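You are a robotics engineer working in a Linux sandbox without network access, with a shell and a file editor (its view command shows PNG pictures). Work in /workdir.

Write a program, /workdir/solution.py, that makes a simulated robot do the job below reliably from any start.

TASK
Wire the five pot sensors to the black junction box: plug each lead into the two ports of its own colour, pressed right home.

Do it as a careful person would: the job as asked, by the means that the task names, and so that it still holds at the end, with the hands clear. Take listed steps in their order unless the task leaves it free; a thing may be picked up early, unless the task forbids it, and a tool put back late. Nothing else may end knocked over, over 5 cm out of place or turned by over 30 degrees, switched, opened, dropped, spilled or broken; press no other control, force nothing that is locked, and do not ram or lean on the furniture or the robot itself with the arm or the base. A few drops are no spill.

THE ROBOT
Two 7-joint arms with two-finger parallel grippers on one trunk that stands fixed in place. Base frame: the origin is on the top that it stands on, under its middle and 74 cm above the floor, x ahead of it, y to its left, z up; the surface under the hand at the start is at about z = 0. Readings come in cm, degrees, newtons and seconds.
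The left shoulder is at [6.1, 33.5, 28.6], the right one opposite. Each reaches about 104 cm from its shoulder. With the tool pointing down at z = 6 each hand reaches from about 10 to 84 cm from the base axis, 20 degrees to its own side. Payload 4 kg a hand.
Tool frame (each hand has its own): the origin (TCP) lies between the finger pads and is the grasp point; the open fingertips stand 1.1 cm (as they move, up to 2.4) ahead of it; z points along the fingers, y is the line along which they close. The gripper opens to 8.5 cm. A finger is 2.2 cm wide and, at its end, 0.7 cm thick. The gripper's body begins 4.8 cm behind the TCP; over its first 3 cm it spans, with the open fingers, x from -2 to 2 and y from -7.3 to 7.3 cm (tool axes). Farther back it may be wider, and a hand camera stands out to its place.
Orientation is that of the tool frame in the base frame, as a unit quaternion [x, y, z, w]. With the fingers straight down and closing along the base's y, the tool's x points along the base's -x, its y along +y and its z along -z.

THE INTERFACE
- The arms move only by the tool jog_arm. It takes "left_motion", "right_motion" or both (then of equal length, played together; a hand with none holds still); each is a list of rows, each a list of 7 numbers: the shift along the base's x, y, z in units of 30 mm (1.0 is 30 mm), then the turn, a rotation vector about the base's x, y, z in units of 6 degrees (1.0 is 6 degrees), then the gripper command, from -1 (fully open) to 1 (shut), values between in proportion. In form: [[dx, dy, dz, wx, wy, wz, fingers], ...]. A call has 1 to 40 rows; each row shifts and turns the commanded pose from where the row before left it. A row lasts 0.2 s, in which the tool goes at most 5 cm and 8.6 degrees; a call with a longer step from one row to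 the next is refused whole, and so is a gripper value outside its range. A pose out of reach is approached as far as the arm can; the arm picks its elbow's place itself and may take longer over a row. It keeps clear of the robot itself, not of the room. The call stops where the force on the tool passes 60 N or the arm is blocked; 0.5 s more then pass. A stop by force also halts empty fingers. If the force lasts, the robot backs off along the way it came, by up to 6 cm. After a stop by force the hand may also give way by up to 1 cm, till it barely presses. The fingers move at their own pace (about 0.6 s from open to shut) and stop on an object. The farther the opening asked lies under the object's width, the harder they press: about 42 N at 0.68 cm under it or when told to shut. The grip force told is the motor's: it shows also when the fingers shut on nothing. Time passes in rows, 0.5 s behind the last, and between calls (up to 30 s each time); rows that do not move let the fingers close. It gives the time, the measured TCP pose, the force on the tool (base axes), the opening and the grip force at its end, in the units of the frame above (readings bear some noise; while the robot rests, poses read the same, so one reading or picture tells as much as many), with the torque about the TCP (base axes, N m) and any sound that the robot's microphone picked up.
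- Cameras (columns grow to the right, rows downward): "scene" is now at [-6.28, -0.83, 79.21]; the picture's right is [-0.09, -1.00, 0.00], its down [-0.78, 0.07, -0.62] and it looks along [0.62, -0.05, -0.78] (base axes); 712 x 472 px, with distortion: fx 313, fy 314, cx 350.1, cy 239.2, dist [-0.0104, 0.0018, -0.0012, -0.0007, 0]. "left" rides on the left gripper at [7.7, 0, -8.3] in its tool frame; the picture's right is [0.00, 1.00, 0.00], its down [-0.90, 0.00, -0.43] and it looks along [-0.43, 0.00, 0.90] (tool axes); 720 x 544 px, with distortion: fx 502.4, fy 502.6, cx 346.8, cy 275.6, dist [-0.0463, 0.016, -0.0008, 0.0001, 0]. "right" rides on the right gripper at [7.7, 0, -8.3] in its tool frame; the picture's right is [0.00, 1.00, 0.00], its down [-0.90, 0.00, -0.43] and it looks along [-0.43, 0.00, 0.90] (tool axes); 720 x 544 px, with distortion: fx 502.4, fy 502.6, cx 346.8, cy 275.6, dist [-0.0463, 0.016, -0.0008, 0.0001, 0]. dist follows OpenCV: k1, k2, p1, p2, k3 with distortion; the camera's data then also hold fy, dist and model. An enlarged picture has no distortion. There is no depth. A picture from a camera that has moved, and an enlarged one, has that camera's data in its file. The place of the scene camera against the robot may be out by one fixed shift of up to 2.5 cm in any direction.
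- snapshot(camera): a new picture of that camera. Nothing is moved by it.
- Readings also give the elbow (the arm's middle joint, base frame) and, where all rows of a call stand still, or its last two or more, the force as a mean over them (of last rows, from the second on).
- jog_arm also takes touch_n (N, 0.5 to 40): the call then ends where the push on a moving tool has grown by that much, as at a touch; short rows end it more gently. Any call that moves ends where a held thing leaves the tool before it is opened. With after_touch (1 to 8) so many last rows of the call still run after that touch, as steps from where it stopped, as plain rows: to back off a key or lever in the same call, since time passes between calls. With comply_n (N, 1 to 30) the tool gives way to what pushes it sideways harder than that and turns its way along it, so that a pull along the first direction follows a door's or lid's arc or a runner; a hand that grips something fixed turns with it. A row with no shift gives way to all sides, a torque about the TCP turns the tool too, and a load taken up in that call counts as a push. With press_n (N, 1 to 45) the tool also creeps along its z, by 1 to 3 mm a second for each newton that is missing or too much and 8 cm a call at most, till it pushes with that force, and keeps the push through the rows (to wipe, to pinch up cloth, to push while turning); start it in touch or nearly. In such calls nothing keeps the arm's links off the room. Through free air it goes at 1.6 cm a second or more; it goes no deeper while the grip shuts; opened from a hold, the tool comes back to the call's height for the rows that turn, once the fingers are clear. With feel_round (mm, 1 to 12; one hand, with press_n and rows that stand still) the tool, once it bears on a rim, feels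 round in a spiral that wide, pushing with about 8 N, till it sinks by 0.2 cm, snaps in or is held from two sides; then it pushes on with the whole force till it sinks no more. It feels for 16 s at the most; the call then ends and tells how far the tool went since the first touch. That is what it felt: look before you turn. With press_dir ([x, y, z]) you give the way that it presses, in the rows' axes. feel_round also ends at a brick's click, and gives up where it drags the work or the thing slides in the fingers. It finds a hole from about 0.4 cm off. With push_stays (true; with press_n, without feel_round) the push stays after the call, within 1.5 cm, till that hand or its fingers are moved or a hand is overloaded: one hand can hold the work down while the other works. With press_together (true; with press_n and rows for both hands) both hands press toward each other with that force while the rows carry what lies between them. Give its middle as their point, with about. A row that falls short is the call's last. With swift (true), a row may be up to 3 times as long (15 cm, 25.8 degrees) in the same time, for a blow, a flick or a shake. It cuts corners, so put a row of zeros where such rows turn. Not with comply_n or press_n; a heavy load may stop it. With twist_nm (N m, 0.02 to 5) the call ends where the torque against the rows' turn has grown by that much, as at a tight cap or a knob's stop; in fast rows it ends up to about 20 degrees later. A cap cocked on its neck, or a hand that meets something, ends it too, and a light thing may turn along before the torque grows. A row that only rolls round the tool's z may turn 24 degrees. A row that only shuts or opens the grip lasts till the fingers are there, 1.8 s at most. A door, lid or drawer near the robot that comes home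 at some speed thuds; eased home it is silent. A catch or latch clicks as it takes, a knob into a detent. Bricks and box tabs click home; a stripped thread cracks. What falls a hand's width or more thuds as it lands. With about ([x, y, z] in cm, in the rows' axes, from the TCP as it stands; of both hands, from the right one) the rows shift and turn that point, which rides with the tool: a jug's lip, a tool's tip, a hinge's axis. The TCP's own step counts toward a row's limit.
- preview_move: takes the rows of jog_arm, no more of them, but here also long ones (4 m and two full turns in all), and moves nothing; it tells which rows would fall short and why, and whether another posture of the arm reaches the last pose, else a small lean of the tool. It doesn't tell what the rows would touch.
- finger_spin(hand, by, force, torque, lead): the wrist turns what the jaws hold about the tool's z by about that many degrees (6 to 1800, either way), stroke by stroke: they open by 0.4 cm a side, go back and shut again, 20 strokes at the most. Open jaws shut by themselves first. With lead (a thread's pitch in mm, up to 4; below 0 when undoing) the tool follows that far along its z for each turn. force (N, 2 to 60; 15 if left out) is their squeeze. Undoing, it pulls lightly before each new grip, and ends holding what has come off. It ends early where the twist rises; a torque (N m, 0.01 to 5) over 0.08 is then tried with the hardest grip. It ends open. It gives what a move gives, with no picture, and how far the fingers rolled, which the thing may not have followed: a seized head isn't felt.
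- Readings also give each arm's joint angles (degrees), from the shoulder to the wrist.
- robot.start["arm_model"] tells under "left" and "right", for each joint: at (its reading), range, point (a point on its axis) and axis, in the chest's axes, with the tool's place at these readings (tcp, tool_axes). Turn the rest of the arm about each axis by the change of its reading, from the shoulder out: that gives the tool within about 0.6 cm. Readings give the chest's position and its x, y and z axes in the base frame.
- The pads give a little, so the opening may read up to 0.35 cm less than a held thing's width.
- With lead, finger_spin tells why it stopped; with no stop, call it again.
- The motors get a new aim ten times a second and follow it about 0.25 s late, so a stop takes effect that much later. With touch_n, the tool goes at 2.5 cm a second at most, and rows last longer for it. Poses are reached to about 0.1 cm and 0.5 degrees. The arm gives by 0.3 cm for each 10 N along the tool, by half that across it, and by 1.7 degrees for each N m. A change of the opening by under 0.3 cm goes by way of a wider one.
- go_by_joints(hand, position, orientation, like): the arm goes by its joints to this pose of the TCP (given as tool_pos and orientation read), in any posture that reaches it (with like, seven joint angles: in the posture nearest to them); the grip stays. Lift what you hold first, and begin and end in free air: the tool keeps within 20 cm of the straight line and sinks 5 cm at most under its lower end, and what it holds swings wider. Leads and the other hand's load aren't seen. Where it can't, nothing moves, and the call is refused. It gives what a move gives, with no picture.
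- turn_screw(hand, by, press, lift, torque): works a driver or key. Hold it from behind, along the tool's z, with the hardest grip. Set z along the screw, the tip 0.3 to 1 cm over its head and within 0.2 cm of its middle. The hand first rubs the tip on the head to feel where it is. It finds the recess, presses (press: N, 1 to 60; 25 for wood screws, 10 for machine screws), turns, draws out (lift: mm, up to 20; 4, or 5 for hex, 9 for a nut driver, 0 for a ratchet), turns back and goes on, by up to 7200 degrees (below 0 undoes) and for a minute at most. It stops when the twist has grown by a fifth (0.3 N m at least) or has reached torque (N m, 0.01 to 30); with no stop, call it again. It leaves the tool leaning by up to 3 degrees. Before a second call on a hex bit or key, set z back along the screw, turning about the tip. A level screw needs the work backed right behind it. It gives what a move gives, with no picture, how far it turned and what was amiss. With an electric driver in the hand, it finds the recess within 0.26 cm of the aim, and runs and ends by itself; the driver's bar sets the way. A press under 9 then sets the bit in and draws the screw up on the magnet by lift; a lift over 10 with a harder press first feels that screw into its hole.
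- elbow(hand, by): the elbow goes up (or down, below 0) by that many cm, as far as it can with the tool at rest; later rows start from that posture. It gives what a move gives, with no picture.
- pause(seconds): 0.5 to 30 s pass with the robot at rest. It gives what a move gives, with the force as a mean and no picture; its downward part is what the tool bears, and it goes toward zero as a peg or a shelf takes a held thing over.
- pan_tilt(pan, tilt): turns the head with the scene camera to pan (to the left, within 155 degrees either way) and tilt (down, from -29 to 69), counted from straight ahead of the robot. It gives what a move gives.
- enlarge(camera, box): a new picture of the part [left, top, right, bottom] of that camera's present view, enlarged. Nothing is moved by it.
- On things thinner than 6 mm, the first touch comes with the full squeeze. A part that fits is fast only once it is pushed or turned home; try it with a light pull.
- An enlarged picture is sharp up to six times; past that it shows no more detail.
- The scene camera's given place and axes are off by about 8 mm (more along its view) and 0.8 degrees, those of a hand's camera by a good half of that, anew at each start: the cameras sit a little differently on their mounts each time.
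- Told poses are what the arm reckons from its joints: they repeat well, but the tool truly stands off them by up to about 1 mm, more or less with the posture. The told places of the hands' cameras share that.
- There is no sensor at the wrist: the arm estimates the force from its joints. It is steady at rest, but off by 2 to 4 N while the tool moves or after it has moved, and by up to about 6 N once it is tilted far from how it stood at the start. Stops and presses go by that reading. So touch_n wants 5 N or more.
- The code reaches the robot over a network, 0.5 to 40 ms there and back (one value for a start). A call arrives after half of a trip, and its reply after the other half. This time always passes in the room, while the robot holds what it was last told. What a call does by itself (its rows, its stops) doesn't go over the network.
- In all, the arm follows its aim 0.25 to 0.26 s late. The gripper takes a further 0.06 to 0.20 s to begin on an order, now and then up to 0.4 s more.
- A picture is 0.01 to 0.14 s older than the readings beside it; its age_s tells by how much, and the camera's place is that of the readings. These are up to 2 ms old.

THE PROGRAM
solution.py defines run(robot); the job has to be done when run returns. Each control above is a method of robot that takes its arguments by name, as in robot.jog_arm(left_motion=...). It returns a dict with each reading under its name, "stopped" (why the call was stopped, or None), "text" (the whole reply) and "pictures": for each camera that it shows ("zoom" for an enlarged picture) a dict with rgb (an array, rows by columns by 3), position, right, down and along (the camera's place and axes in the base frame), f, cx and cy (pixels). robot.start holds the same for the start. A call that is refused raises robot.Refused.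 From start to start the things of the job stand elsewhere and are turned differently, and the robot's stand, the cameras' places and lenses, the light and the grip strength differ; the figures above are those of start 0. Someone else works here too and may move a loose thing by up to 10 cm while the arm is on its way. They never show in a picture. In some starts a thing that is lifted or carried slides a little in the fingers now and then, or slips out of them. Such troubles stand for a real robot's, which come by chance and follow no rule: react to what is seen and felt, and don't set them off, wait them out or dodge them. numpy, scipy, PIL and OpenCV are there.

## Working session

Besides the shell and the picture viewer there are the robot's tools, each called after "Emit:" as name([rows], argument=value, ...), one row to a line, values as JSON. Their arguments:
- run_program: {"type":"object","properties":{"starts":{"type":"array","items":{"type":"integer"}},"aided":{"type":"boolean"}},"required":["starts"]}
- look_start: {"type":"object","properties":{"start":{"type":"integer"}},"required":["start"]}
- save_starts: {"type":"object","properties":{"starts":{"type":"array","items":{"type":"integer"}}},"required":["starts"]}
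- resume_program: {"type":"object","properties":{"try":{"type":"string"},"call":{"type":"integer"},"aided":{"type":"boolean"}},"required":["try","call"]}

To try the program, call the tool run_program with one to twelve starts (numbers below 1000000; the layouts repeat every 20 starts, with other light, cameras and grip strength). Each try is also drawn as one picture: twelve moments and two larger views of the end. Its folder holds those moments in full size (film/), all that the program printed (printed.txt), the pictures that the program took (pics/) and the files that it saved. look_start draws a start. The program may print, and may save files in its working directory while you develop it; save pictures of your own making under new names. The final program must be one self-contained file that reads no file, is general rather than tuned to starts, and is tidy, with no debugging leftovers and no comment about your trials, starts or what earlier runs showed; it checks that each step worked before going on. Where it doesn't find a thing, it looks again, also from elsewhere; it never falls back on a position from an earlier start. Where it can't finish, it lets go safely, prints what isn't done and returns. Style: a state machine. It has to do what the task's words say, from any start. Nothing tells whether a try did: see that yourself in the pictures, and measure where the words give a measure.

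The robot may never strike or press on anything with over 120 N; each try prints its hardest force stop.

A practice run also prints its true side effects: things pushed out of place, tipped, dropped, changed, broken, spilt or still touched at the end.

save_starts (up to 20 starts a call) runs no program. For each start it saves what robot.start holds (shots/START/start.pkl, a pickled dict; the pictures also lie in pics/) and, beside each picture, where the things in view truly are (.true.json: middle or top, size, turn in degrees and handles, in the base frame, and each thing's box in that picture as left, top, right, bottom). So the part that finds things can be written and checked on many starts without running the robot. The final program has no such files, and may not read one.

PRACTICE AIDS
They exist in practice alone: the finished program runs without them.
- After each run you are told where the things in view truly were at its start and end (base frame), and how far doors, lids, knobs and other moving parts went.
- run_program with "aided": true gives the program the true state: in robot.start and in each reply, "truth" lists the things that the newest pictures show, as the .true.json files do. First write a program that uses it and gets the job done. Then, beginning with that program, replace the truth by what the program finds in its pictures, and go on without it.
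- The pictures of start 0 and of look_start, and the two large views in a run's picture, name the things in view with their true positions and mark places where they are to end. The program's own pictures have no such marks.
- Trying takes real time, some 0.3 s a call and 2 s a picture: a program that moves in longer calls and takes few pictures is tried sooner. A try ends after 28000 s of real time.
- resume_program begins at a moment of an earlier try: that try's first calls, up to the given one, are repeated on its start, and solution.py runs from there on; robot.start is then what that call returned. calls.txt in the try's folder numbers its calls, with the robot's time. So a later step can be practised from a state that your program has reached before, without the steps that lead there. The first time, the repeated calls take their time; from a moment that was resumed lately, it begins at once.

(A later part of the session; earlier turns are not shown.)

View /workdir/view/m0.png

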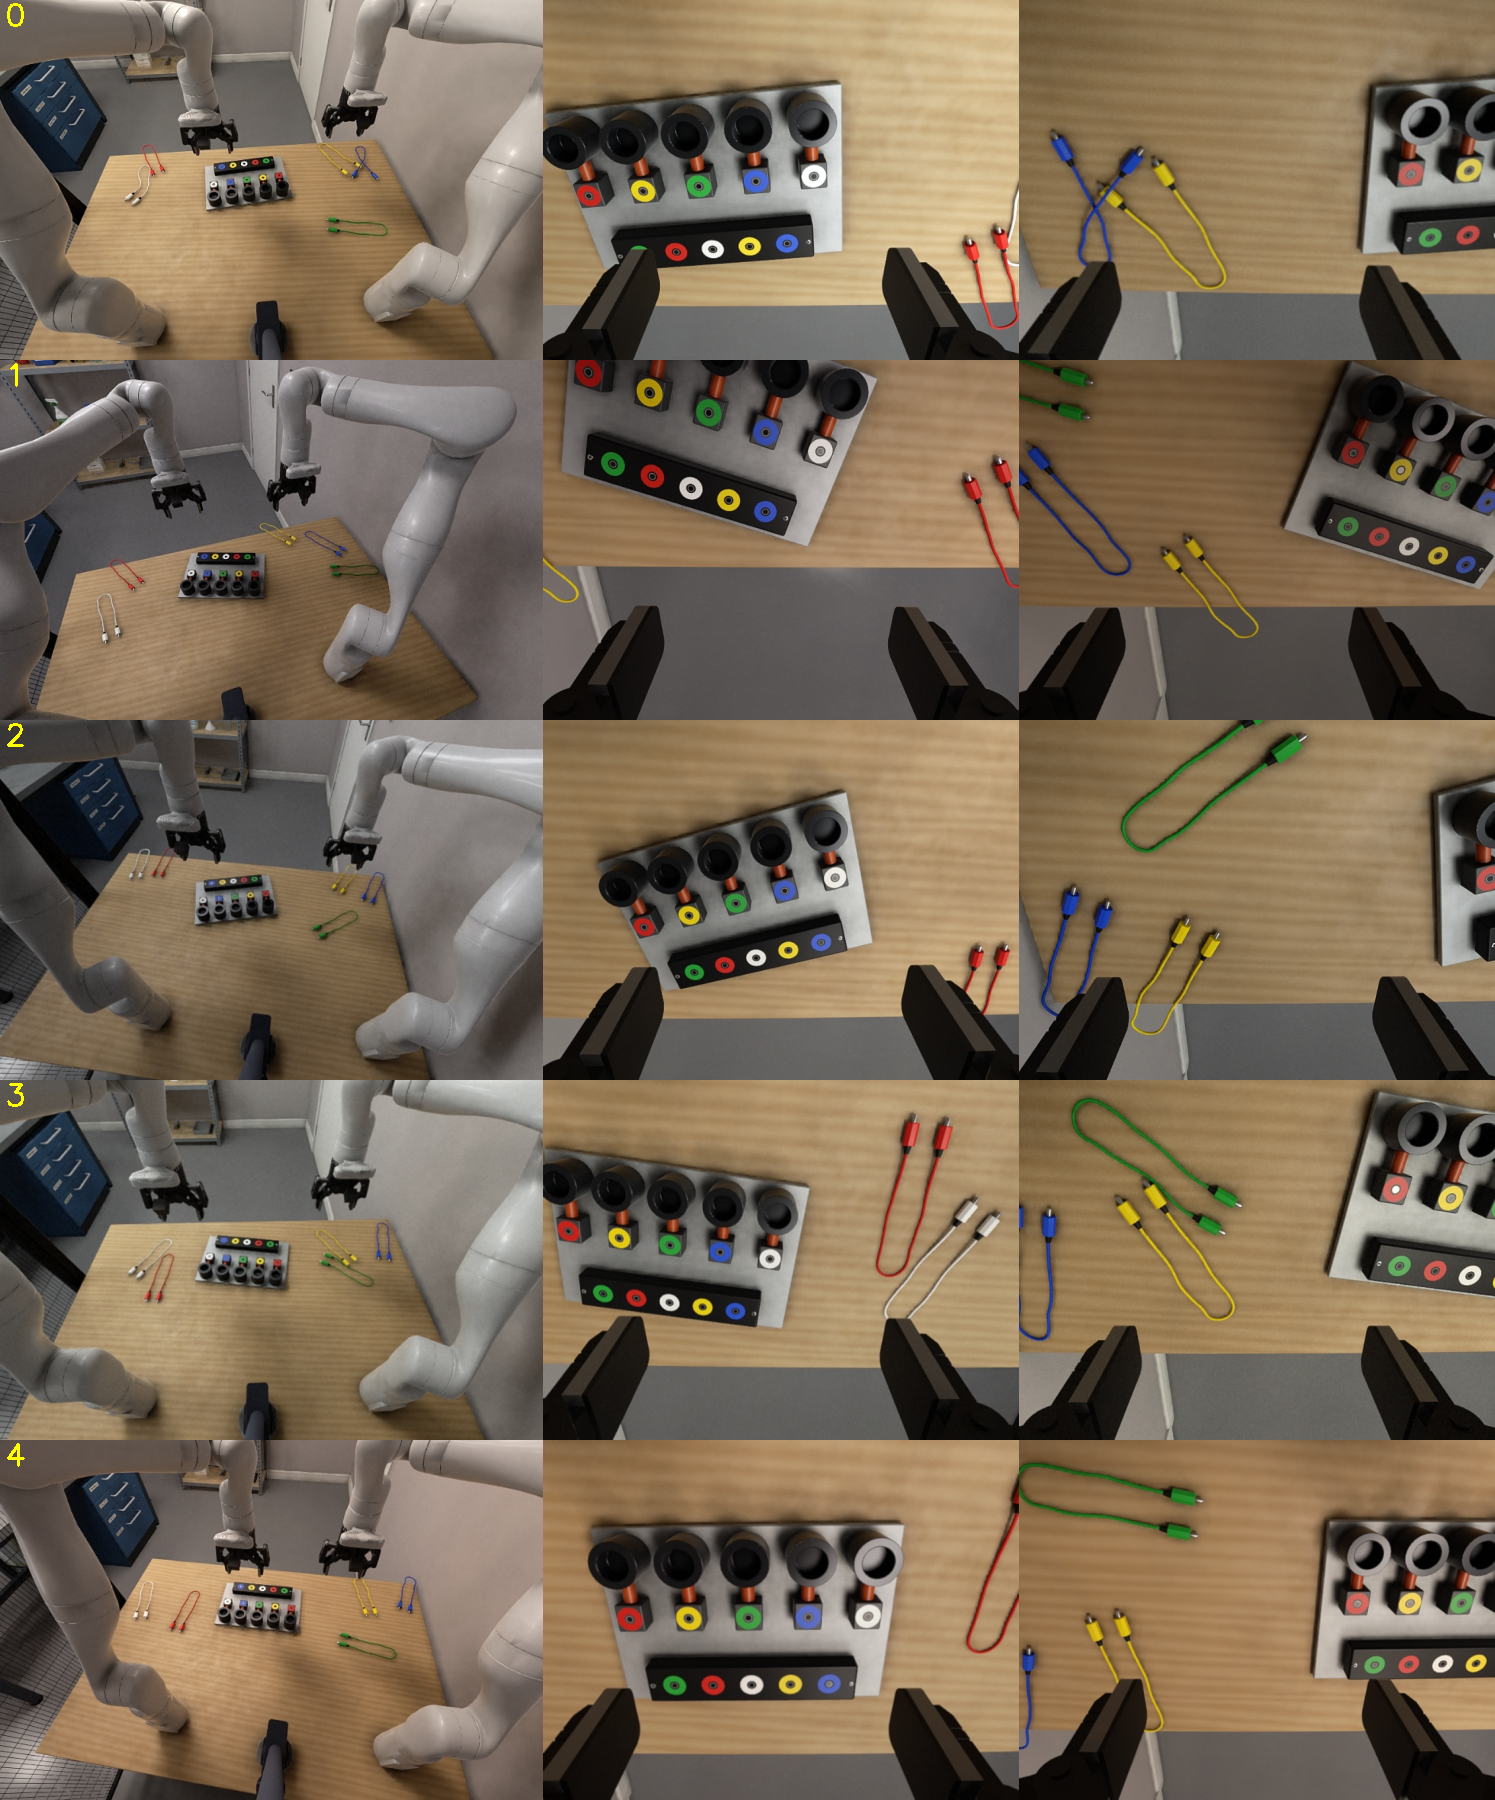

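```bash
cd /workdir; cat > dev/montage2.py <<'E'
import pickle,cv2,numpy as np
ims=[]
for s in range(5,20):
    d=pickle.load(open(f'shots/{s}/start.pkl','rb'))
    im=d['pictures']['scene']['rgb'][140:380,60:680,::-1].copy()
    cv2.putText(im,str(s),(5,25),0,1,(0,255,255),2)
    ims.append(im)
cv2.imwrite('view/m5.png',np.vstack([np.hstack(ims[i:i+3]) for i in range(0,15,3)]))
E
python3 dev/montage2.py
```

```text
(no output)
```

View /workdir/view/m5.png

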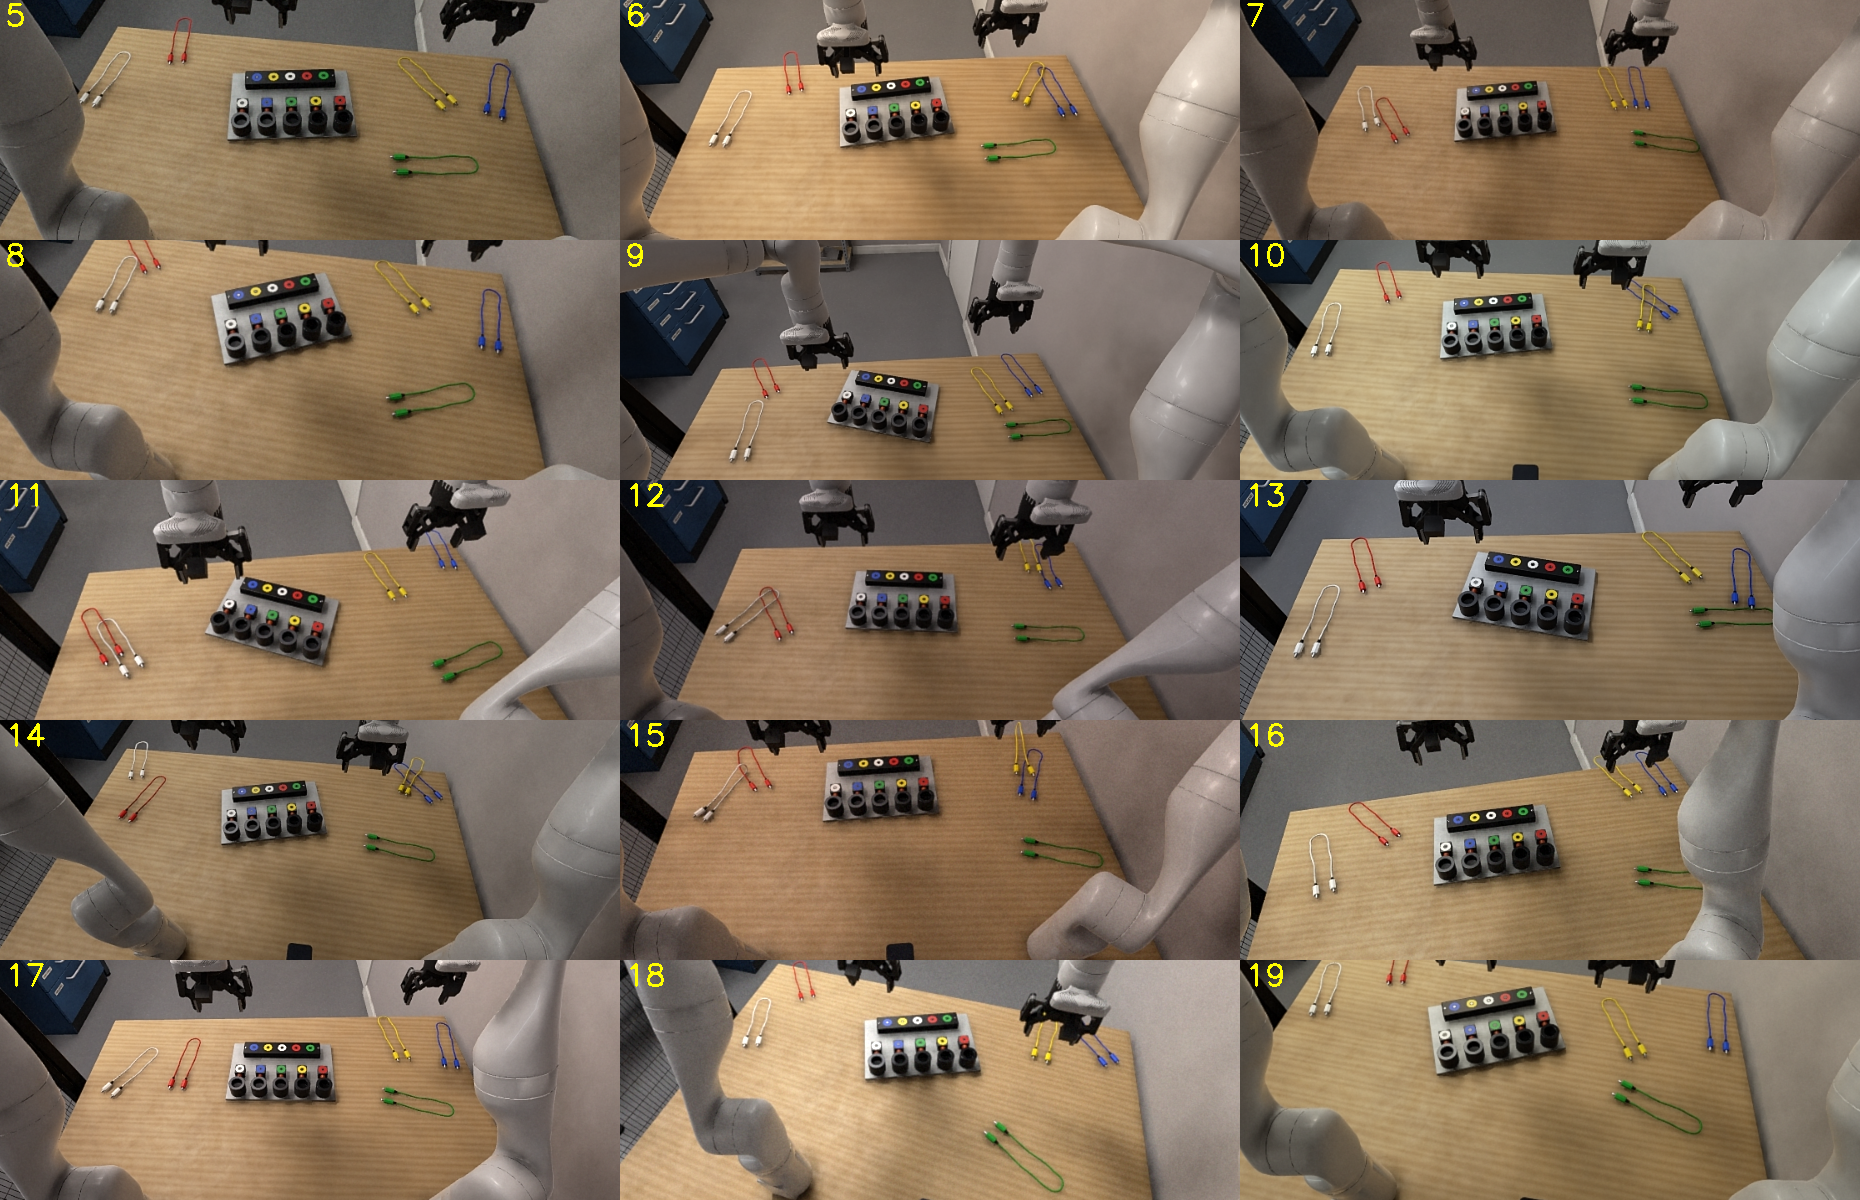

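```bash
cd /workdir; cat > dev/lib0.py <<'E'
import numpy as np, pickle, time
from scipy.spatial.transform import Rotation as Rot
np.set_printoptions(precision=2, suppress=True, linewidth=160)
def unit(v):
    v=np.asarray(v,float); return v/np.linalg.norm(v)
def frame(z,x):
    z=unit(z); x=unit(np.asarray(x,float)-z*np.dot(x,z)); return np.column_stack([x,np.cross(z,x),z])
class B:
    def __init__(s,robot):
        s.r=robot; s.last=robot.start; s.grip={h:(-1. if robot.start[h+'_width']>8 else 1.) for h in('left','right')}; s.n=0; s.log=[]
    def pose(s,h):
        return np.array(s.last[h+'_tool_pos'],float), Rot.from_quat(s.last[h+'_orientation']).as_matrix()
    def call(s,name,**k):
        t=time.time(); r=getattr(s.r,name)(**k)
        if 'left_tool_pos' in r: s.last=r
        s.log.append((name,k,r)); s.dt=time.time()-t
        return r
    def rows(s,h,p,R,g=None,step=3.,turn=7.,frm=None):
        p0,R0=frm or s.pose(h)
        if g is not None: s.grip[h]=g
        d=np.asarray(p,float)-p0; w=np.degrees(Rot.from_matrix(R@R0.T).as_rotvec())
        n=int(max(1,np.ceil(np.linalg.norm(d)/step),np.ceil(np.linalg.norm(w)/turn)))
        return [list(map(float,[*(d/n/3),*(w/n/6),s.grip[h]]))]*n
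    def move(s,h,p,R=None,g=None,step=3.,turn=7.,**k):
        if R is None: R=s.pose(h)[1]
        rows=s.rows(h,p,R,g,step,turn)
        while rows:
            r=s.call('jog_arm',**{h+'_motion':rows[:40]},**k); rows=rows[40:]
            if r['stopped']: break
        q,Q=s.pose(h)
        print(h,'to',np.array(p),'err',q-p,round(np.degrees(Rot.from_matrix(Q@R.T).magnitude()),2),'F',r[h+'_wrist_force'],'w',r[h+'_width'],r[h+'_finger_force'],'J',r[h+'_joint angles'],'stop',r['stopped'],'t',r['time'],'dt',round(s.dt,1),list(r.get('pictures',{})))
        return r
    def fingers(s,h,g):
        s.grip[h]=g
        r=s.call('jog_arm',**{h+'_motion':[[0,0,0,0,0,0,g]]*2})
        print(h,'fingers',g,r[h+'_width'],r[h+'_finger_force'],r[h+'_wrist_force'],r['stopped'])
        return r
    def save(s):
        pickle.dump(s.log,open('log.pkl','wb'))
E
cat dev/lib0.py > solution.py; cat >> solution.py <<'E'
def run(robot):
    b=B(robot)
    D=frame([0,0,-1],[-1,0,0])
    r=b.move('right',[42,-21,10],D)
    print(r['text']); print(r.keys()); print(r.get('truth'))
    r=b.call('snapshot',camera='right'); print(r['text'],r.keys(),b.dt)
    r=b.call('enlarge',camera='right',box=[200,150,500,400]); print(r['text'],r.keys(),b.dt); print({k:v for k,v in r['pictures']['zoom'].items() if k!='rgb'})
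    b.move('left',[55,13,14],D)
    b.call('snapshot',camera='left')
    b.call('enlarge',camera='left',box=[250,150,450,300])
    # side look at the left gripper
    b.move('left',[45,13,20],D,g=0.67)
    b.move('right',[42,-21,30],D)
    b.move('right',[45,-14,22],frame([0,1,0],[0,0,1]))
    b.call('snapshot',camera='right')
    b.move('left',[45,13,20],frame([0,0,-1],[0,-1,0]),g=0.67)
    b.call('snapshot',camera='right')
    b.call('snapshot',camera='left')
    print(b.call('preview_move',left_motion=[[10,10,0,0,0,0,0]]))
    b.save()
E
```

```text
(no output)
```

Emit:
run_program(starts=[4], aided=true)

```text
start 4: the program ran to its end; ended at 14 s after 14 calls; force stops 0; side effects: none; picture: runs/002_start4/film.png
truly, at the start (base frame, cm): red lead middle [49.0, 42.4, 0.3]; red plug middle [38.0, 41.3, 0.7], turned 88.0 degrees; red plug middle [38.2, 45.3, 0.7], turned 88.0 degrees; yellow lead middle [66.7, -29.7, 0.3]; yellow plug middle [56.3, -33.7, 0.7], turned 102.0 degrees; yellow plug middle [55.6, -29.8, 0.7], turned 102.0 degrees; green lead middle [39.2, -31.5, 0.3]; green plug middle [39.4, -20.4, 0.7], turned -10.0 degrees; green plug middle [43.3, -21.2, 0.7], turned -10.0 degrees; blue lead middle [70.9, -49.5, 0.3]; blue plug middle [60.0, -48.0, 0.7], turned 74.0 degrees; blue plug middle [61.2, -44.2, 0.7], turned 74.0 degrees; white lead middle [51.9, 62.7, 0.3]; white plug middle [41.9, 57.9, 0.7], turned 107.0 degrees; white plug middle [40.9, 61.8, 0.7], turned 107.0 degrees; sensor bar middle [52.5, 12.8, 2.7], turned 91.0 degrees
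truly, at the end (base frame, cm): red lead middle [49.0, 42.4, 0.3]; red plug middle [38.0, 41.3, 0.7], turned 88.0 degrees; red plug middle [38.2, 45.3, 0.7], turned 88.0 degrees; yellow lead middle [66.7, -29.7, 0.3]; yellow plug middle [56.3, -33.7, 0.7], turned 102.0 degrees; yellow plug middle [55.6, -29.8, 0.7], turned 102.0 degrees; green lead middle [39.2, -31.5, 0.3]; green plug middle [39.4, -20.4, 0.7], turned -10.0 degrees; green plug middle [43.3, -21.2, 0.7], turned -10.0 degrees; blue lead middle [70.9, -49.5, 0.3]; blue plug middle [60.0, -48.0, 0.7], turned 74.0 degrees; blue plug middle [61.2, -44.2, 0.7], turned 74.0 degrees; white lead middle [51.9, 62.7, 0.3]; white plug middle [41.9, 57.9, 0.7], turned 107.0 degrees; white plug middle [40.9, 61.8, 0.7], turned 107.0 degrees; sensor bar middle [52.5, 12.8, 2.7], turned 91.0 degrees
one t 10.7 dt 2.0 []
left to [45 13 20] err [-0.05  0.02 -0.04] 0.23 F [-0.5, 0.5, -1.1] w 1.45 0.1 J [15.6, 24.9, -16.1, 96.7, 7.6, 59.7, 56.0] stop None t 13.9 dt 2.4 []
{'stopped': None, 'text': 'every row is in reach', 'every row is in reach': '', 'truth': [{'name': 'red lead', 'centre': [49.0, 42.4, 0.3], 'corners': [[40.3, 45.1, 0.7], [40.0, 41.1, 0.7], [56.3, 40.2, 0.2], [56.8, 43.1, 0.2]], 'top_z': 0.7}, {'name': 'red plug', 'centre': [38.0, 41.3, 0.7], 'size': [1.4, 1.4, 4.6], 'yaw': 88.0, 'tilt': 90, 'foot_top_z': [0.0, 1.4]}, {'name': 'red plug', 'centre': [38.2, 45.3, 0.7], 'size': [1.4, 1.4, 4.6], 'yaw': 88.0, 'tilt': 90, 'foot_top_z': [0.0, 1.4]}, {'name': 'yellow lead', 'centre': [66.7, -29.7, 0.3], 'corners': [[73.7, -26.8, 0.2], [57.6, -29.4, 0.7], [58.4, -33.3, 0.7], [74.2, -29.9, 0.2]], 'top_z': 0.7}, {'name': 'yellow plug', 'centre': [56.3, -33.7, 0.7], 'size': [1.4, 1.4, 4.6], 'yaw': 102.0, 'tilt': 90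, 'foot_top_z': [0.0, 1.4]}, {'name': 'yellow plug', 'centre': [55.6, -29.8, 0.7], 'size': [1.4, 1.4, 4.6], 'yaw': 102.0, 'tilt': 90, 'foot_top_z': [0.0, 1.4]}, {'name': 'green lead', 'centre': [39.2, -31.5, 0.3], 'corners': [[38.9, -22.4, 0.7], [36.3, -38.3, 0.2], [39.7, -38.8, 0.2], [42.9, -23.2, 0.7]], 'top_z': 0.7}, {'name': 'green plug', 'centre': [39.4, -20.4, 0.7], 'size': [1.4, 1.4, 4.6], 'yaw': -10.0, 'tilt': 90, 'foot_top_z': [0.0, 1.4]}, {'name': 'green plug', 'centre': [43.3, -21.2, 0.7], 'size': [1.4, 1.4, 4.6], 'yaw': -10.0, 'tilt': 90, 'foot_top_z': [0.0, 1.4]}, {'name': 'blue lead', 'centre': [70.9, -49.5, 0.3], 'corners': [[63.2, -44.8, 0.7], [61.9, -48.6, 0.7], [77.4, -53.3, 0.1], [78.6, -50.3, 0.1]], 'top_z': 0.7}, {'name': 'blue plug', 'centre': [60.0, -48.0, 0.7], 'size': [1.4, 1.4, 4.6], 'yaw': 74.0, 'tilt': 90, 'foot_top_z': [0.0, 1.4]}, {'name': 'blue plug', 'centre': [61.2, -44.2, 0.7], 'size': [1.4, 1.4, 4.6], 'yaw': 74.0, 'tilt': 90, 'foot_top_z': [0.0, 1.4]}, {'name': 'white lead', 'centre': [51.9, 62.7, 0.3], 'corners': [[58.2, 66.4, 0.2], [42.9, 62.3, 0.7], [43.9, 58.5, 0.7], [59.2, 63.2, 0.2]], 'top_z': 0.7}, {'name': 'white plug', 'centre': [41.9, 57.9, 0.7], 'size': [1.4, 1.4, 4.6], 'yaw': 107.0, 'tilt': 90, 'foot_top_z': [0.0, 1.4]}, {'name': 'white plug', 'centre': [40.9, 61.8, 0.7], 'size': [1.4, 1.4, 4.6], 'yaw': 107.0, 'tilt': 90, 'foot_top_z': [0.0, 1.4]}, {'name': 'sensor bar', 'centre': [52.5, 12.8, 2.7], 'size': [33.0, 22.0, 5.4], 'yaw': 91.0, 'tilt': 0, 'foot_top_z': [0.0, 5.4]}], 'pictures': {}}
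```

```bash
cd /workdir; ls -R runs/002_start4; cut -c1-600 runs/002_start4/printed.txt; cat runs/002_start4/calls.txt | cut -c1-200
```

```text
runs/002_start4:
calls.txt
film
film.png
log.pkl
pics
printed.txt
solution.py

runs/002_start4/film:
00_0s.png
01_0s.png
02_6s.png
03_6s.png
04_6s.png
05_6s.png
06_11s.png
07_11s.png
08_11s.png
09_11s.png
10_14s.png
11_14s.png

runs/002_start4/pics:
000_left.json
000_left.png
000_right.json
000_right.png
000_scene.json
000_scene.png
002_right.json
002_right.png
003_zoom.json
003_zoom.png
005_left.json
005_left.png
006_zoom.json
006_zoom.png
011_right.json
011_right.png
014_right.json
014_right.png
015_left.json
015_left.png
right to [ 42 -21  10] err [-0.05 -0.01  0.02] 0.16 F [2.1, -0.8, 0.7] w 8.53 0.1 J [-5.3, 31.3, -32.6, 115.2, 25.4, 40.6, 136.7] stop None t 2.2 dt 1.5 []
time: 2.2
left_tool_pos: [43.45, 15.05, 28.75]
left_orientation: [0.0, 1.0, 0.0, 0.0]
left_wrist_force: [-0.1, -0.2, 0.6]
left_torque: [0.08, -0.02, 0.02]
left_width: 8.53
left_finger_force: 0.1
left_joint angles: [-3.0, 20.3, -39.7, 90.4, 13.4, 74.1, 141.4]
left_elbow: [20.18, 34.41, 68.19]
right_tool_pos: [41.95, -21.01, 10.02]
right_orientation: [0.001, 1.0, 0.0, -0.001]
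right_wrist_force: [2.1, -0.8, 0.7]
right_torque: [0.09, 0.01, 0.04]
right_width: 8.53
right_finger_force: 0.1
right_joint angles: [-5.3, 31.3, -32.6, 115.2, 25.4, 40.6, 136.7]
right_elbow: [27.41, -35.61, 64.7]
right joints allow a turn about the tool's z of: [360.0, -80.0]
chest position: [0.01, 0.01, 28.59]
chest axes: [[1.0, 0.0, 0.0], [0.0, 1.0, 0.0], [0.0, 0.0, 1.0]]
head pan, tilt: [8.1, 55.1]
dict_keys(['stopped', 'text', 'time', 'left_tool_pos', 'left_orientation', 'left_wrist_force', 'left_torque', 'left_width', 'left_finger_force', 'left_joint angles', 'left_elbow', 'right_tool_pos', 'right_orientation', 'right_wrist_force', 'right_torque', 'right_width', 'right_finger_force', 'right_joint angles', 'right_elbow', "right joints allow a turn about the tool's z of", 'chest position', 'chest axes', 'head pan, tilt', 'truth', 'pictures'])
[{'name': 'red lead', 'centre': [49.0, 42.4, 0.3], 'corners': [[40.3, 45.1, 0.7], [40.0, 41.1, 0.7], [56.3, 40.2, 0.2], [56.8, 43.1, 0.2]], 'top_z': 0.7}, {'name': 'red plug', 'centre': [38.0, 41.3, 0.7], 'size': [1.4, 1.4, 4.6], 'yaw': 88.0, 'tilt': 90, 'foot_top_z': [0.0, 1.4]}, {'name': 'red plug', 'centre': [38.2, 45.3, 0.7], 'size': [1.4, 1.4, 4.6], 'yaw': 88.0, 'tilt': 90, 'foot_top_z': [0.0, 1.4]}, {'name': 'yellow lead', 'centre': [66.7, -29.7, 0.3], 'corners': [[73.7, -26.8, 0.2], [57.6, -29.4, 0.7], [58.4, -33.3, 0.7], [74.2, -29.9, 0.2]], 'top_z': 0.7}, {'name': 'yellow plug', 'cent
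taken dict_keys(['stopped', 'text', 'taken', 'truth', 'pictures']) 1.2407257556915283
2.17 times; it has an f, cx and cy of its own dict_keys(['stopped', 'text', '2.17 times; it has an f, cx and cy of its own', 'truth', 'pictures']) 0.8744297027587891
{'position': array([ 34.26, -20.98,  18.38]), 'right': array([0., 1., 0.]), 'down': array([ 0.9 , -0.  ,  0.43]), 'along': array([ 0.43, -0.  , -0.9 ]), 'f': 1091.2, 'cx': 353.0, 'cy': 274.2, 'age_s': 0.021}
left to [55 13 14] err [-0.01  0.   -0.05] 0.26 F [1.2, 1.3, 0.5] w 8.53 0.1 J [3.8, 43.2, -32.7, 82.2, 24.8, 62.0, 138.9] stop None t 4.2 dt 1.6 []
left to [45 13 20] err [-0.03  0.03  0.  ] 0.47 F [1.2, 1.4, 0.2] w 1.45 0.2 J [1.5, 28.3, -37.7, 96.9, 19.7, 61.1, 134.5] stop None t 5.7 dt 1.0 []
right to [ 42 -21  30] err [ 0.03 -0.01  0.02] 0.26 F [1.7, -0.2, -0.3] w 8.53 0.1 J [-15.4, 14.9, -42.8, 94.8, 10.5, 74.2, 150.6] stop None t 7.7 dt 2.4 []
right to [ 45 -14  22] err [-1.22 -2.71  3.21] 49.33 F [0.8, 0.0, -1.1] w 8.53 0.1 J [-32.3, 41.8, -38.3, 94.1, -28.2, 75.6, 145.4] stop stopped in row 13 (right hand): the arm was blocked (upper arm on something outside); the commanded pose is now the measured one t 10.7 dt 2.0 []
left to [45 13 20] err [-0.05  0.02 -0.04] 0.23 F [-0.5, 0.5, -1.1] w 1.45 0.1 J [15.6, 24.9, -16.1, 96.7, 7.6, 59.7, 56.0] stop None t 13.9 dt 2.4 []
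{'stopped': None, 'text': 'every row is in reach', 'every row is in reach': '', 'truth': [{'name': 'red lead', 'centre': [49.0, 42.4, 0.3], 'corners': [[40.3, 45.1, 0.7], [40.0, 41.1, 0.7], [56.3, 40.2, 0.2], [56.8, 43.1, 0.2]], 'top_z': 0.7}, {'name': 'red plug', 'centre': [38.0, 41.3, 0.7], 'size': [1.4, 1.4, 4.6], 'yaw': 88.0, 'tilt': 90, 'foot_top_z': [0.0, 1.4]}, {'name': 'red plug', 'centre': [38.2, 45.3, 0.7], 'size': [1.4, 1.4, 4.6], 'yaw': 88.0, 'tilt': 90, 'foot_top_z': [0.0, 1.4]}, {'name': 'yellow lead', 'centre': [66.7, -29.7, 0.3], 'corners': [[73.7, -26.8, 0.2], [57.6, -29.4, 0.
1 2.2 s jog_arm
2 2.2 s snapshot
3 2.3 s enlarge
4 4.2 s jog_arm
5 4.3 s snapshot
6 4.3 s enlarge
7 5.7 s jog_arm
8 7.7 s jog_arm
9 10.7 s jog_arm
10 10.7 s snapshot
11 13.9 s jog_arm
12 13.9 s snapshot
13 14.0 s snapshot
14 14.0 s preview_move
```

View /workdir/runs/002_start4/film.png

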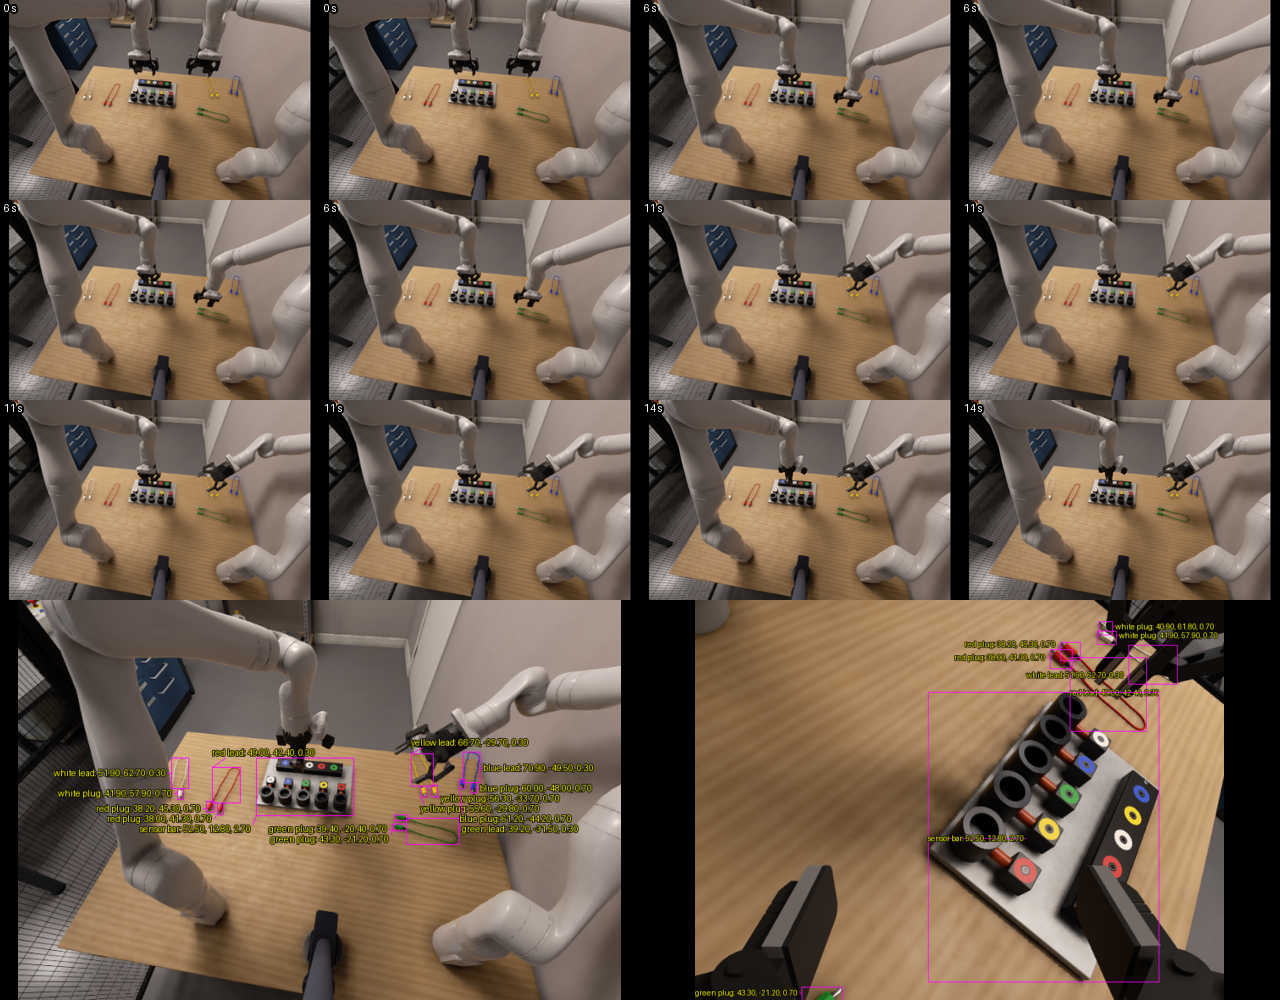

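```bash
cd /workdir; cat > dev/mont.py <<'E'
import sys,cv2,numpy as np
# mont.py out cols width files...
out,cols,w=sys.argv[1],int(sys.argv[2]),int(sys.argv[3]); ims=[]
for f in sys.argv[4:]:
    im=cv2.imread(f); im=cv2.resize(im,(w,int(im.shape[0]*w/im.shape[1])),interpolation=cv2.INTER_AREA if w<im.shape[1] else cv2.INTER_CUBIC)
    cv2.putText(im,f.split('/')[-1][:-4],(3,14),0,.5,(0,255,255),1); ims.append(im)
h=max(i.shape[0] for i in ims); ims=[np.pad(i,((0,h-i.shape[0]),(0,0),(0,0))) for i in ims]
while len(ims)%cols: ims.append(np.zeros_like(ims[0]))
cv2.imwrite(out,np.vstack([np.hstack(ims[i:i+cols]) for i in range(0,len(ims),cols)]))
E
cd runs/002_start4/pics; python3 /workdir/dev/mont.py /workdir/view/a.png 3 660 002_right.png 003_zoom.png 005_left.png 006_zoom.png 014_right.png 015_left.png; python3 -c "
import cv2;print(cv2.imread('003_zoom.png').shape,cv2.imread('006_zoom.png').shape, cv2.imread('../film/06_11s.png').shape)"; cat 006_zoom.json
```

```text
(546, 720, 3) (546, 720, 3) (400, 640, 3)
{"position": [47.35, 12.96, 22.22], "right": [0.0017, 1.0, 0.0019], "down": [0.904, -0.0023, 0.4277], "along": [0.4277, 0.0009, -0.904], "f": 1801.0, "cx": 348.5, "cy": 455.3, "age_s": 0.03}
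```

View /workdir/view/a.png

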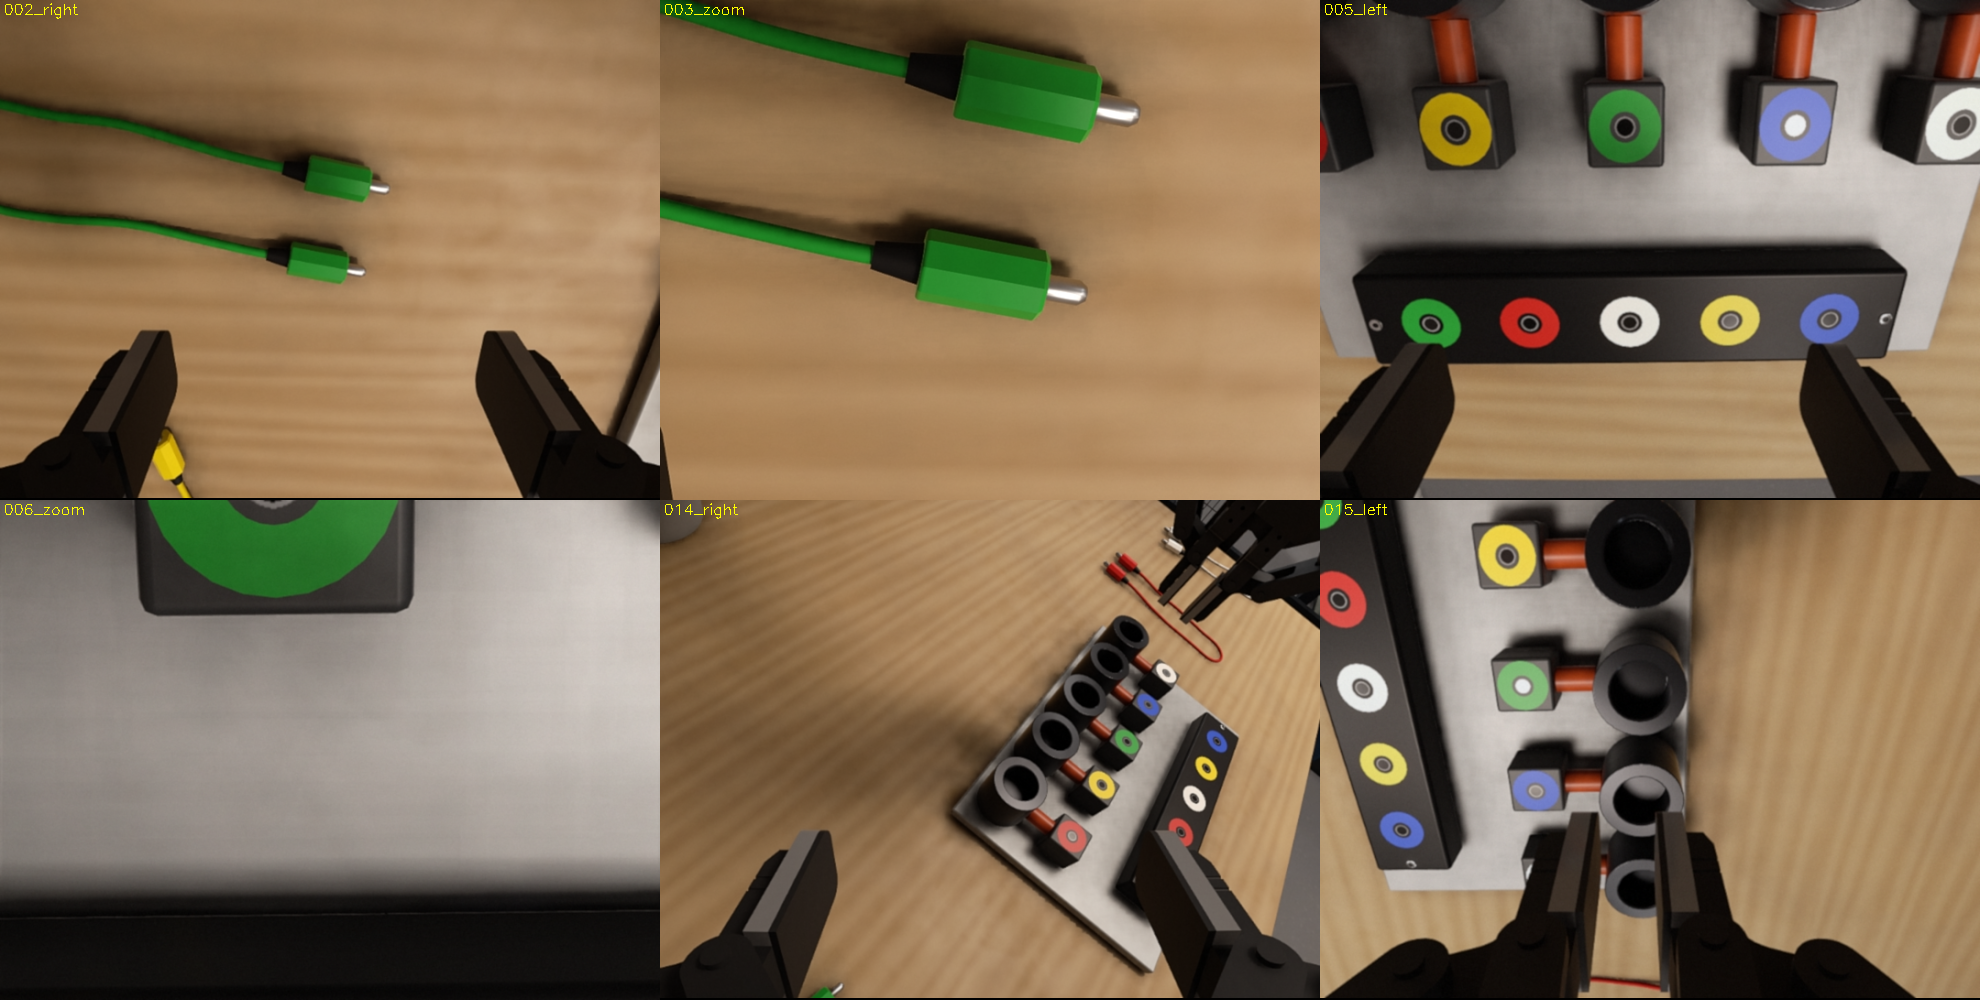

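```bash
cd /workdir
python3 - <<'E'
import pickle
L=pickle.load(open('/workdir/runs/002_start4/log.pkl','rb'))
print(L[8][2]['text'])
E
cat dev/lib0.py > solution.py; cat >> solution.py <<'E'
def G(w): return 1-2*w/8.5
def look(b,cam,p,half):
    c=b.call('snapshot',camera=cam)['pictures'][cam] if cam not in b.cams else b.cams[cam]
    d=np.array(p)-c['position']; u=c['cx']+c['f']*d@c['right']/(d@c['along']); v=c['cy']+c['f']*d@c['down']/(d@c['along'])
    h=half*c['f']/(d@c['along'])
    return b.call('enlarge',camera=cam,box=[max(0,u-h*1.3),max(0,v-h),u+h*1.3,v+h])
def tr(r,c):
    print([(t['name'],t['centre'],t.get('yaw'),t.get('tilt')) for t in r['truth'] if c in t['name']])
def run(robot):
    b=B(robot); b.cams={'scene':robot.start['pictures']['scene']}
    D=frame([0,0,-1],[-1,0,0])
    b.move('left',[38,41.3,10],D,g=G(3.2))
    b.move('left',[38,41.3,3.2],D)
    r=b.move('left',[38,41.3,1.2],D,touch_n=6); print(r['text'][:300])
    p=b.pose('left')[0]
    b.move('left',p+[0,0,.4],D)
    b.fingers('left',1)
    b.call('snapshot',camera='left')
    for z in (8,16,26,40):
        b.move('left',[38,41.3,z],D); tr(look(b,'scene',[42,41,z/2],25),'red')
    b.move('left',[32,15,40],D)
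    b.move('right',[30,-13,32],frame([0,1,-.6],[0,0,1]))
    tr(b.call('snapshot',camera='right'),'red')
    b.move('right',[30,-8,42],frame([0,1,0.2],[0,0,1]))
    tr(b.call('snapshot',camera='right'),'red')
    b.call('pause',seconds=3)
    tr(look(b,'scene',[32,15,20],25),'red')
    b.move('left',[32,15,3.2],D)
    tr(look(b,'scene',[32,15,0],25),'red')
    b.fingers('left',G(3))
    b.move('left',[32,15,25],D)
    tr(look(b,'scene',[32,15,0],25),'red')
    b.save()
E
sed -i 's/b.move(.right.,\[30,-13,32\]/#&/; s/b.move(.right.,\[30,-8,42\].*/b.move("right",[35,-5,35],frame([0,.5,-.86],[0,1,0]));/' solution.py; grep -n '"right"' solution.py
```

```text
time: 10.7
left_tool_pos: [44.98, 13.02, 20.0]
left_orientation: [0.0, 1.0, 0.0, 0.003]
left_wrist_force: [0.4, 1.3, 0.8]
left_torque: [-0.13, 0.03, -0.01]
left_width: 1.45
left_finger_force: 0.1
left_joint angles: [1.5, 28.5, -37.7, 96.6, 19.6, 61.3, 134.7]
left_elbow: [25.7, 33.21, 65.72]
right_tool_pos: [43.78, -16.71, 25.21]
right_orientation: [0.336, 0.816, 0.332, -0.334]
right_wrist_force: [0.8, 0.0, -1.1]
right_torque: [0.16, -0.05, -0.16]
right_width: 8.53
right_finger_force: 0.1
right_joint angles: [-32.3, 41.8, -38.3, 94.1, -28.2, 75.6, 145.4]
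right_elbow: [29.1, -48.39, 60.22]
right joints allow a turn about the tool's z of: [350.0, -120.0]
the right upper arm leant on something, up to 29 N
chest position: [0.01, 0.02, 28.59]
chest axes: [[1.0, 0.0, 0.0002], [0.0, 1.0, -0.0003], [-0.0002, 0.0003, 1.0]]
head pan, tilt: [8.1, 55.1]
stops so far: 1
stopped in row 13 (right hand): the arm was blocked (upper arm on something outside); the commanded pose is now the measured one
63:    b.move("right",[35,-5,35],frame([0,.5,-.86],[0,1,0]));
```

Emit:
run_program(starts=[4], aided=true)

```text
start 4: the program ran to its end; ended at 29 s after 25 calls; force stops 0; side effects: none; picture: runs/003_start4/film.png
truly, at the start (base frame, cm): red lead middle [49.0, 42.4, 0.3]; red plug middle [38.0, 41.3, 0.7], turned 88.0 degrees; red plug middle [38.2, 45.3, 0.7], turned 88.0 degrees; yellow lead middle [66.7, -29.7, 0.3]; yellow plug middle [56.3, -33.7, 0.7], turned 102.0 degrees; yellow plug middle [55.6, -29.8, 0.7], turned 102.0 degrees; green lead middle [39.2, -31.5, 0.3]; green plug middle [39.4, -20.4, 0.7], turned -10.0 degrees; green plug middle [43.3, -21.2, 0.7], turned -10.0 degrees; blue lead middle [70.9, -49.5, 0.3]; blue plug middle [60.0, -48.0, 0.7], turned 74.0 degrees; blue plug middle [61.2, -44.2, 0.7], turned 74.0 degrees; white lead middle [51.9, 62.7, 0.3]; white plug middle [41.9, 57.9, 0.7], turned 107.0 degrees; white plug middle [40.9, 61.8, 0.7], turned 107.0 degrees; sensor bar middle [52.5, 12.8, 2.7], turned 91.0 degrees
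truly, at the end (base frame, cm): red lead middle [42.4, 7.0, 3.2]; red plug middle [32.7, 14.7, 0.9], turned -120.0 degrees; red plug middle [38.1, 14.2, 0.9], turned -56.0 degrees; yellow lead middle [66.7, -29.7, 0.3]; yellow plug middle [56.3, -33.7, 0.7], turned 102.0 degrees; yellow plug middle [55.6, -29.8, 0.7], turned 102.0 degrees; green lead middle [39.2, -31.5, 0.3]; green plug middle [39.4, -20.4, 0.7], turned -10.0 degrees; green plug middle [43.3, -21.2, 0.7], turned -10.0 degrees; blue lead middle [70.9, -49.5, 0.3]; blue plug middle [60.0, -48.0, 0.7], turned 74.0 degrees; blue plug middle [61.2, -44.2, 0.7], turned 74.0 degrees; white lead middle [51.9, 62.7, 0.3]; white plug middle [41.9, 57.9, 0.7], turned 107.0 degrees; white plug middle [40.9, 61.8, 0.7], turned 107.0 degrees; sensor bar middle [52.5, 12.8, 2.7], turned 91.0 degrees
r [-0.02 -0.05  0.01] 0.23 F [0.7, -0.3, -0.2] w 1.4 33.1 J [-44.8, 32.2, -40.7, 125.0, 36.6, 35.2, 157.5] stop None t 8.3 dt 1.5 []
[('red lead', [48.7, 42.2, 1.8], None, None), ('red plug', [38.0, 41.2, 6.1], 151.0, 91), ('red plug', [38.2, 45.3, 0.7], -95.0, 90)]
left to [38.  41.3 16. ] err [0.   0.06 0.  ] 0.26 F [0.9, -0.5, -2.7] w 1.4 33.7 J [-59.6, 27.1, -60.3, 118.5, 30.2, 51.6, 162.2] stop None t 9.5 dt 1.9 []
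[('red lead', [48.2, 41.8, 6.0], None, None), ('red plug', [38.0, 41.3, 14.0], 150.0, 92), ('red plug', [38.2, 46.0, 0.7], -96.0, 90)]
left to [38.  41.3 26. ] err [ 0.03 -0.1  -0.02] 0.26 F [1.1, -0.2, -1.1] w 1.4 33.7 J [-75.3, 29.1, -87.2, 107.6, 30.6, 73.1, 158.9] stop None t 10.8 dt 2.2 []
[('red lead', [46.8, 42.1, 13.0], None, None), ('red plug', [38.0, 41.2, 24.0], 138.0, 91), ('red plug', [37.6, 46.1, 1.3], -79.0, 59)]
left to [38.  41.3 40. ] err [ 0.02  0.   -0.01] 0.16 F [1.1, 1.5, -1.1] w 1.4 34.1 J [-77.3, 28.4, -100.4, 85.7, 28.4, 98.8, 160.1] stop None t 12.4 dt 2.7 []
[('red lead', [46.1, 39.8, 22.4], None, None), ('red plug', [38.0, 41.3, 38.0], 143.0, 91), ('red plug', [49.4, 39.5, 2.8], -178.0, 7)]
left to [32 15 40] err [-0.12  0.05  0.  ] 0.16 F [1.6, 0.8, -0.9] w 1.4 34.1 J [-38.3, 9.7, -84.3, 87.8, 9.8, 91.3, 134.3] stop None t 14.9 dt 4.0 []
[('red lead', [37.6, 12.4, 22.2], None, None), ('red plug', [31.9, 15.0, 38.0], 144.0, 91), ('red plug', [37.6, 10.7, 2.3], 180.0, 8)]
right to [35 -5 35] err [-0.02  0.03 -0.03] 0.32 F [0.8, 1.5, 0.5] w 8.53 0.0 J [-6.6, 3.1, -31.3, 103.7, -28.8, 63.3, 76.2] stop None t 18.2 dt 4.7 []
[('red lead', [38.3, 14.4, 22.1], None, None), ('red plug', [31.9, 15.1, 38.0], 145.0, 91), ('red plug', [39.1, 15.6, 2.3], -174.0, 2)]
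[('red lead', [38.3, 14.4, 22.1], None, None), ('red plug', [31.9, 15.1, 38.0], 145.0, 91), ('red plug', [39.1, 15.6, 2.3], -174.0, 2)]
left to [32.  15.   3.2] err [ 0.03 -0.07 -0.03] 0.26 F [1.2, 1.4, -1.0] w 1.4 33.6 J [6.2, 39.5, -38.9, 129.6, 54.7, 29.0, 90.9] stop None t 25.2 dt 6.7 []
[('red lead', [42.3, 8.3, 2.8], None, None), ('red plug', [32.0, 14.9, 1.2], 155.0, 92), ('red plug', [38.3, 14.3, 0.9], -99.0, 82)]
left fingers 0.2941176470588235 2.95 0.1 [0.8, 1.7, -0.7] None
left to [32 15 25] err [0.04 0.04 0.  ] 0.36 F [0.6, 0.4, -0.9] w 2.95 0.1 J [-26.1, 17.6, -74.5, 111.0, 18.5, 65.2, 124.3] stop None t 28.5 dt 1.6 []
[('red lead', [42.4, 7.0, 3.2], None, None), ('red plug', [32.7, 14.7, 0.9], -120.0, 83), ('red plug', [38.1, 14.2, 0.9], -56.0, 83)]
```

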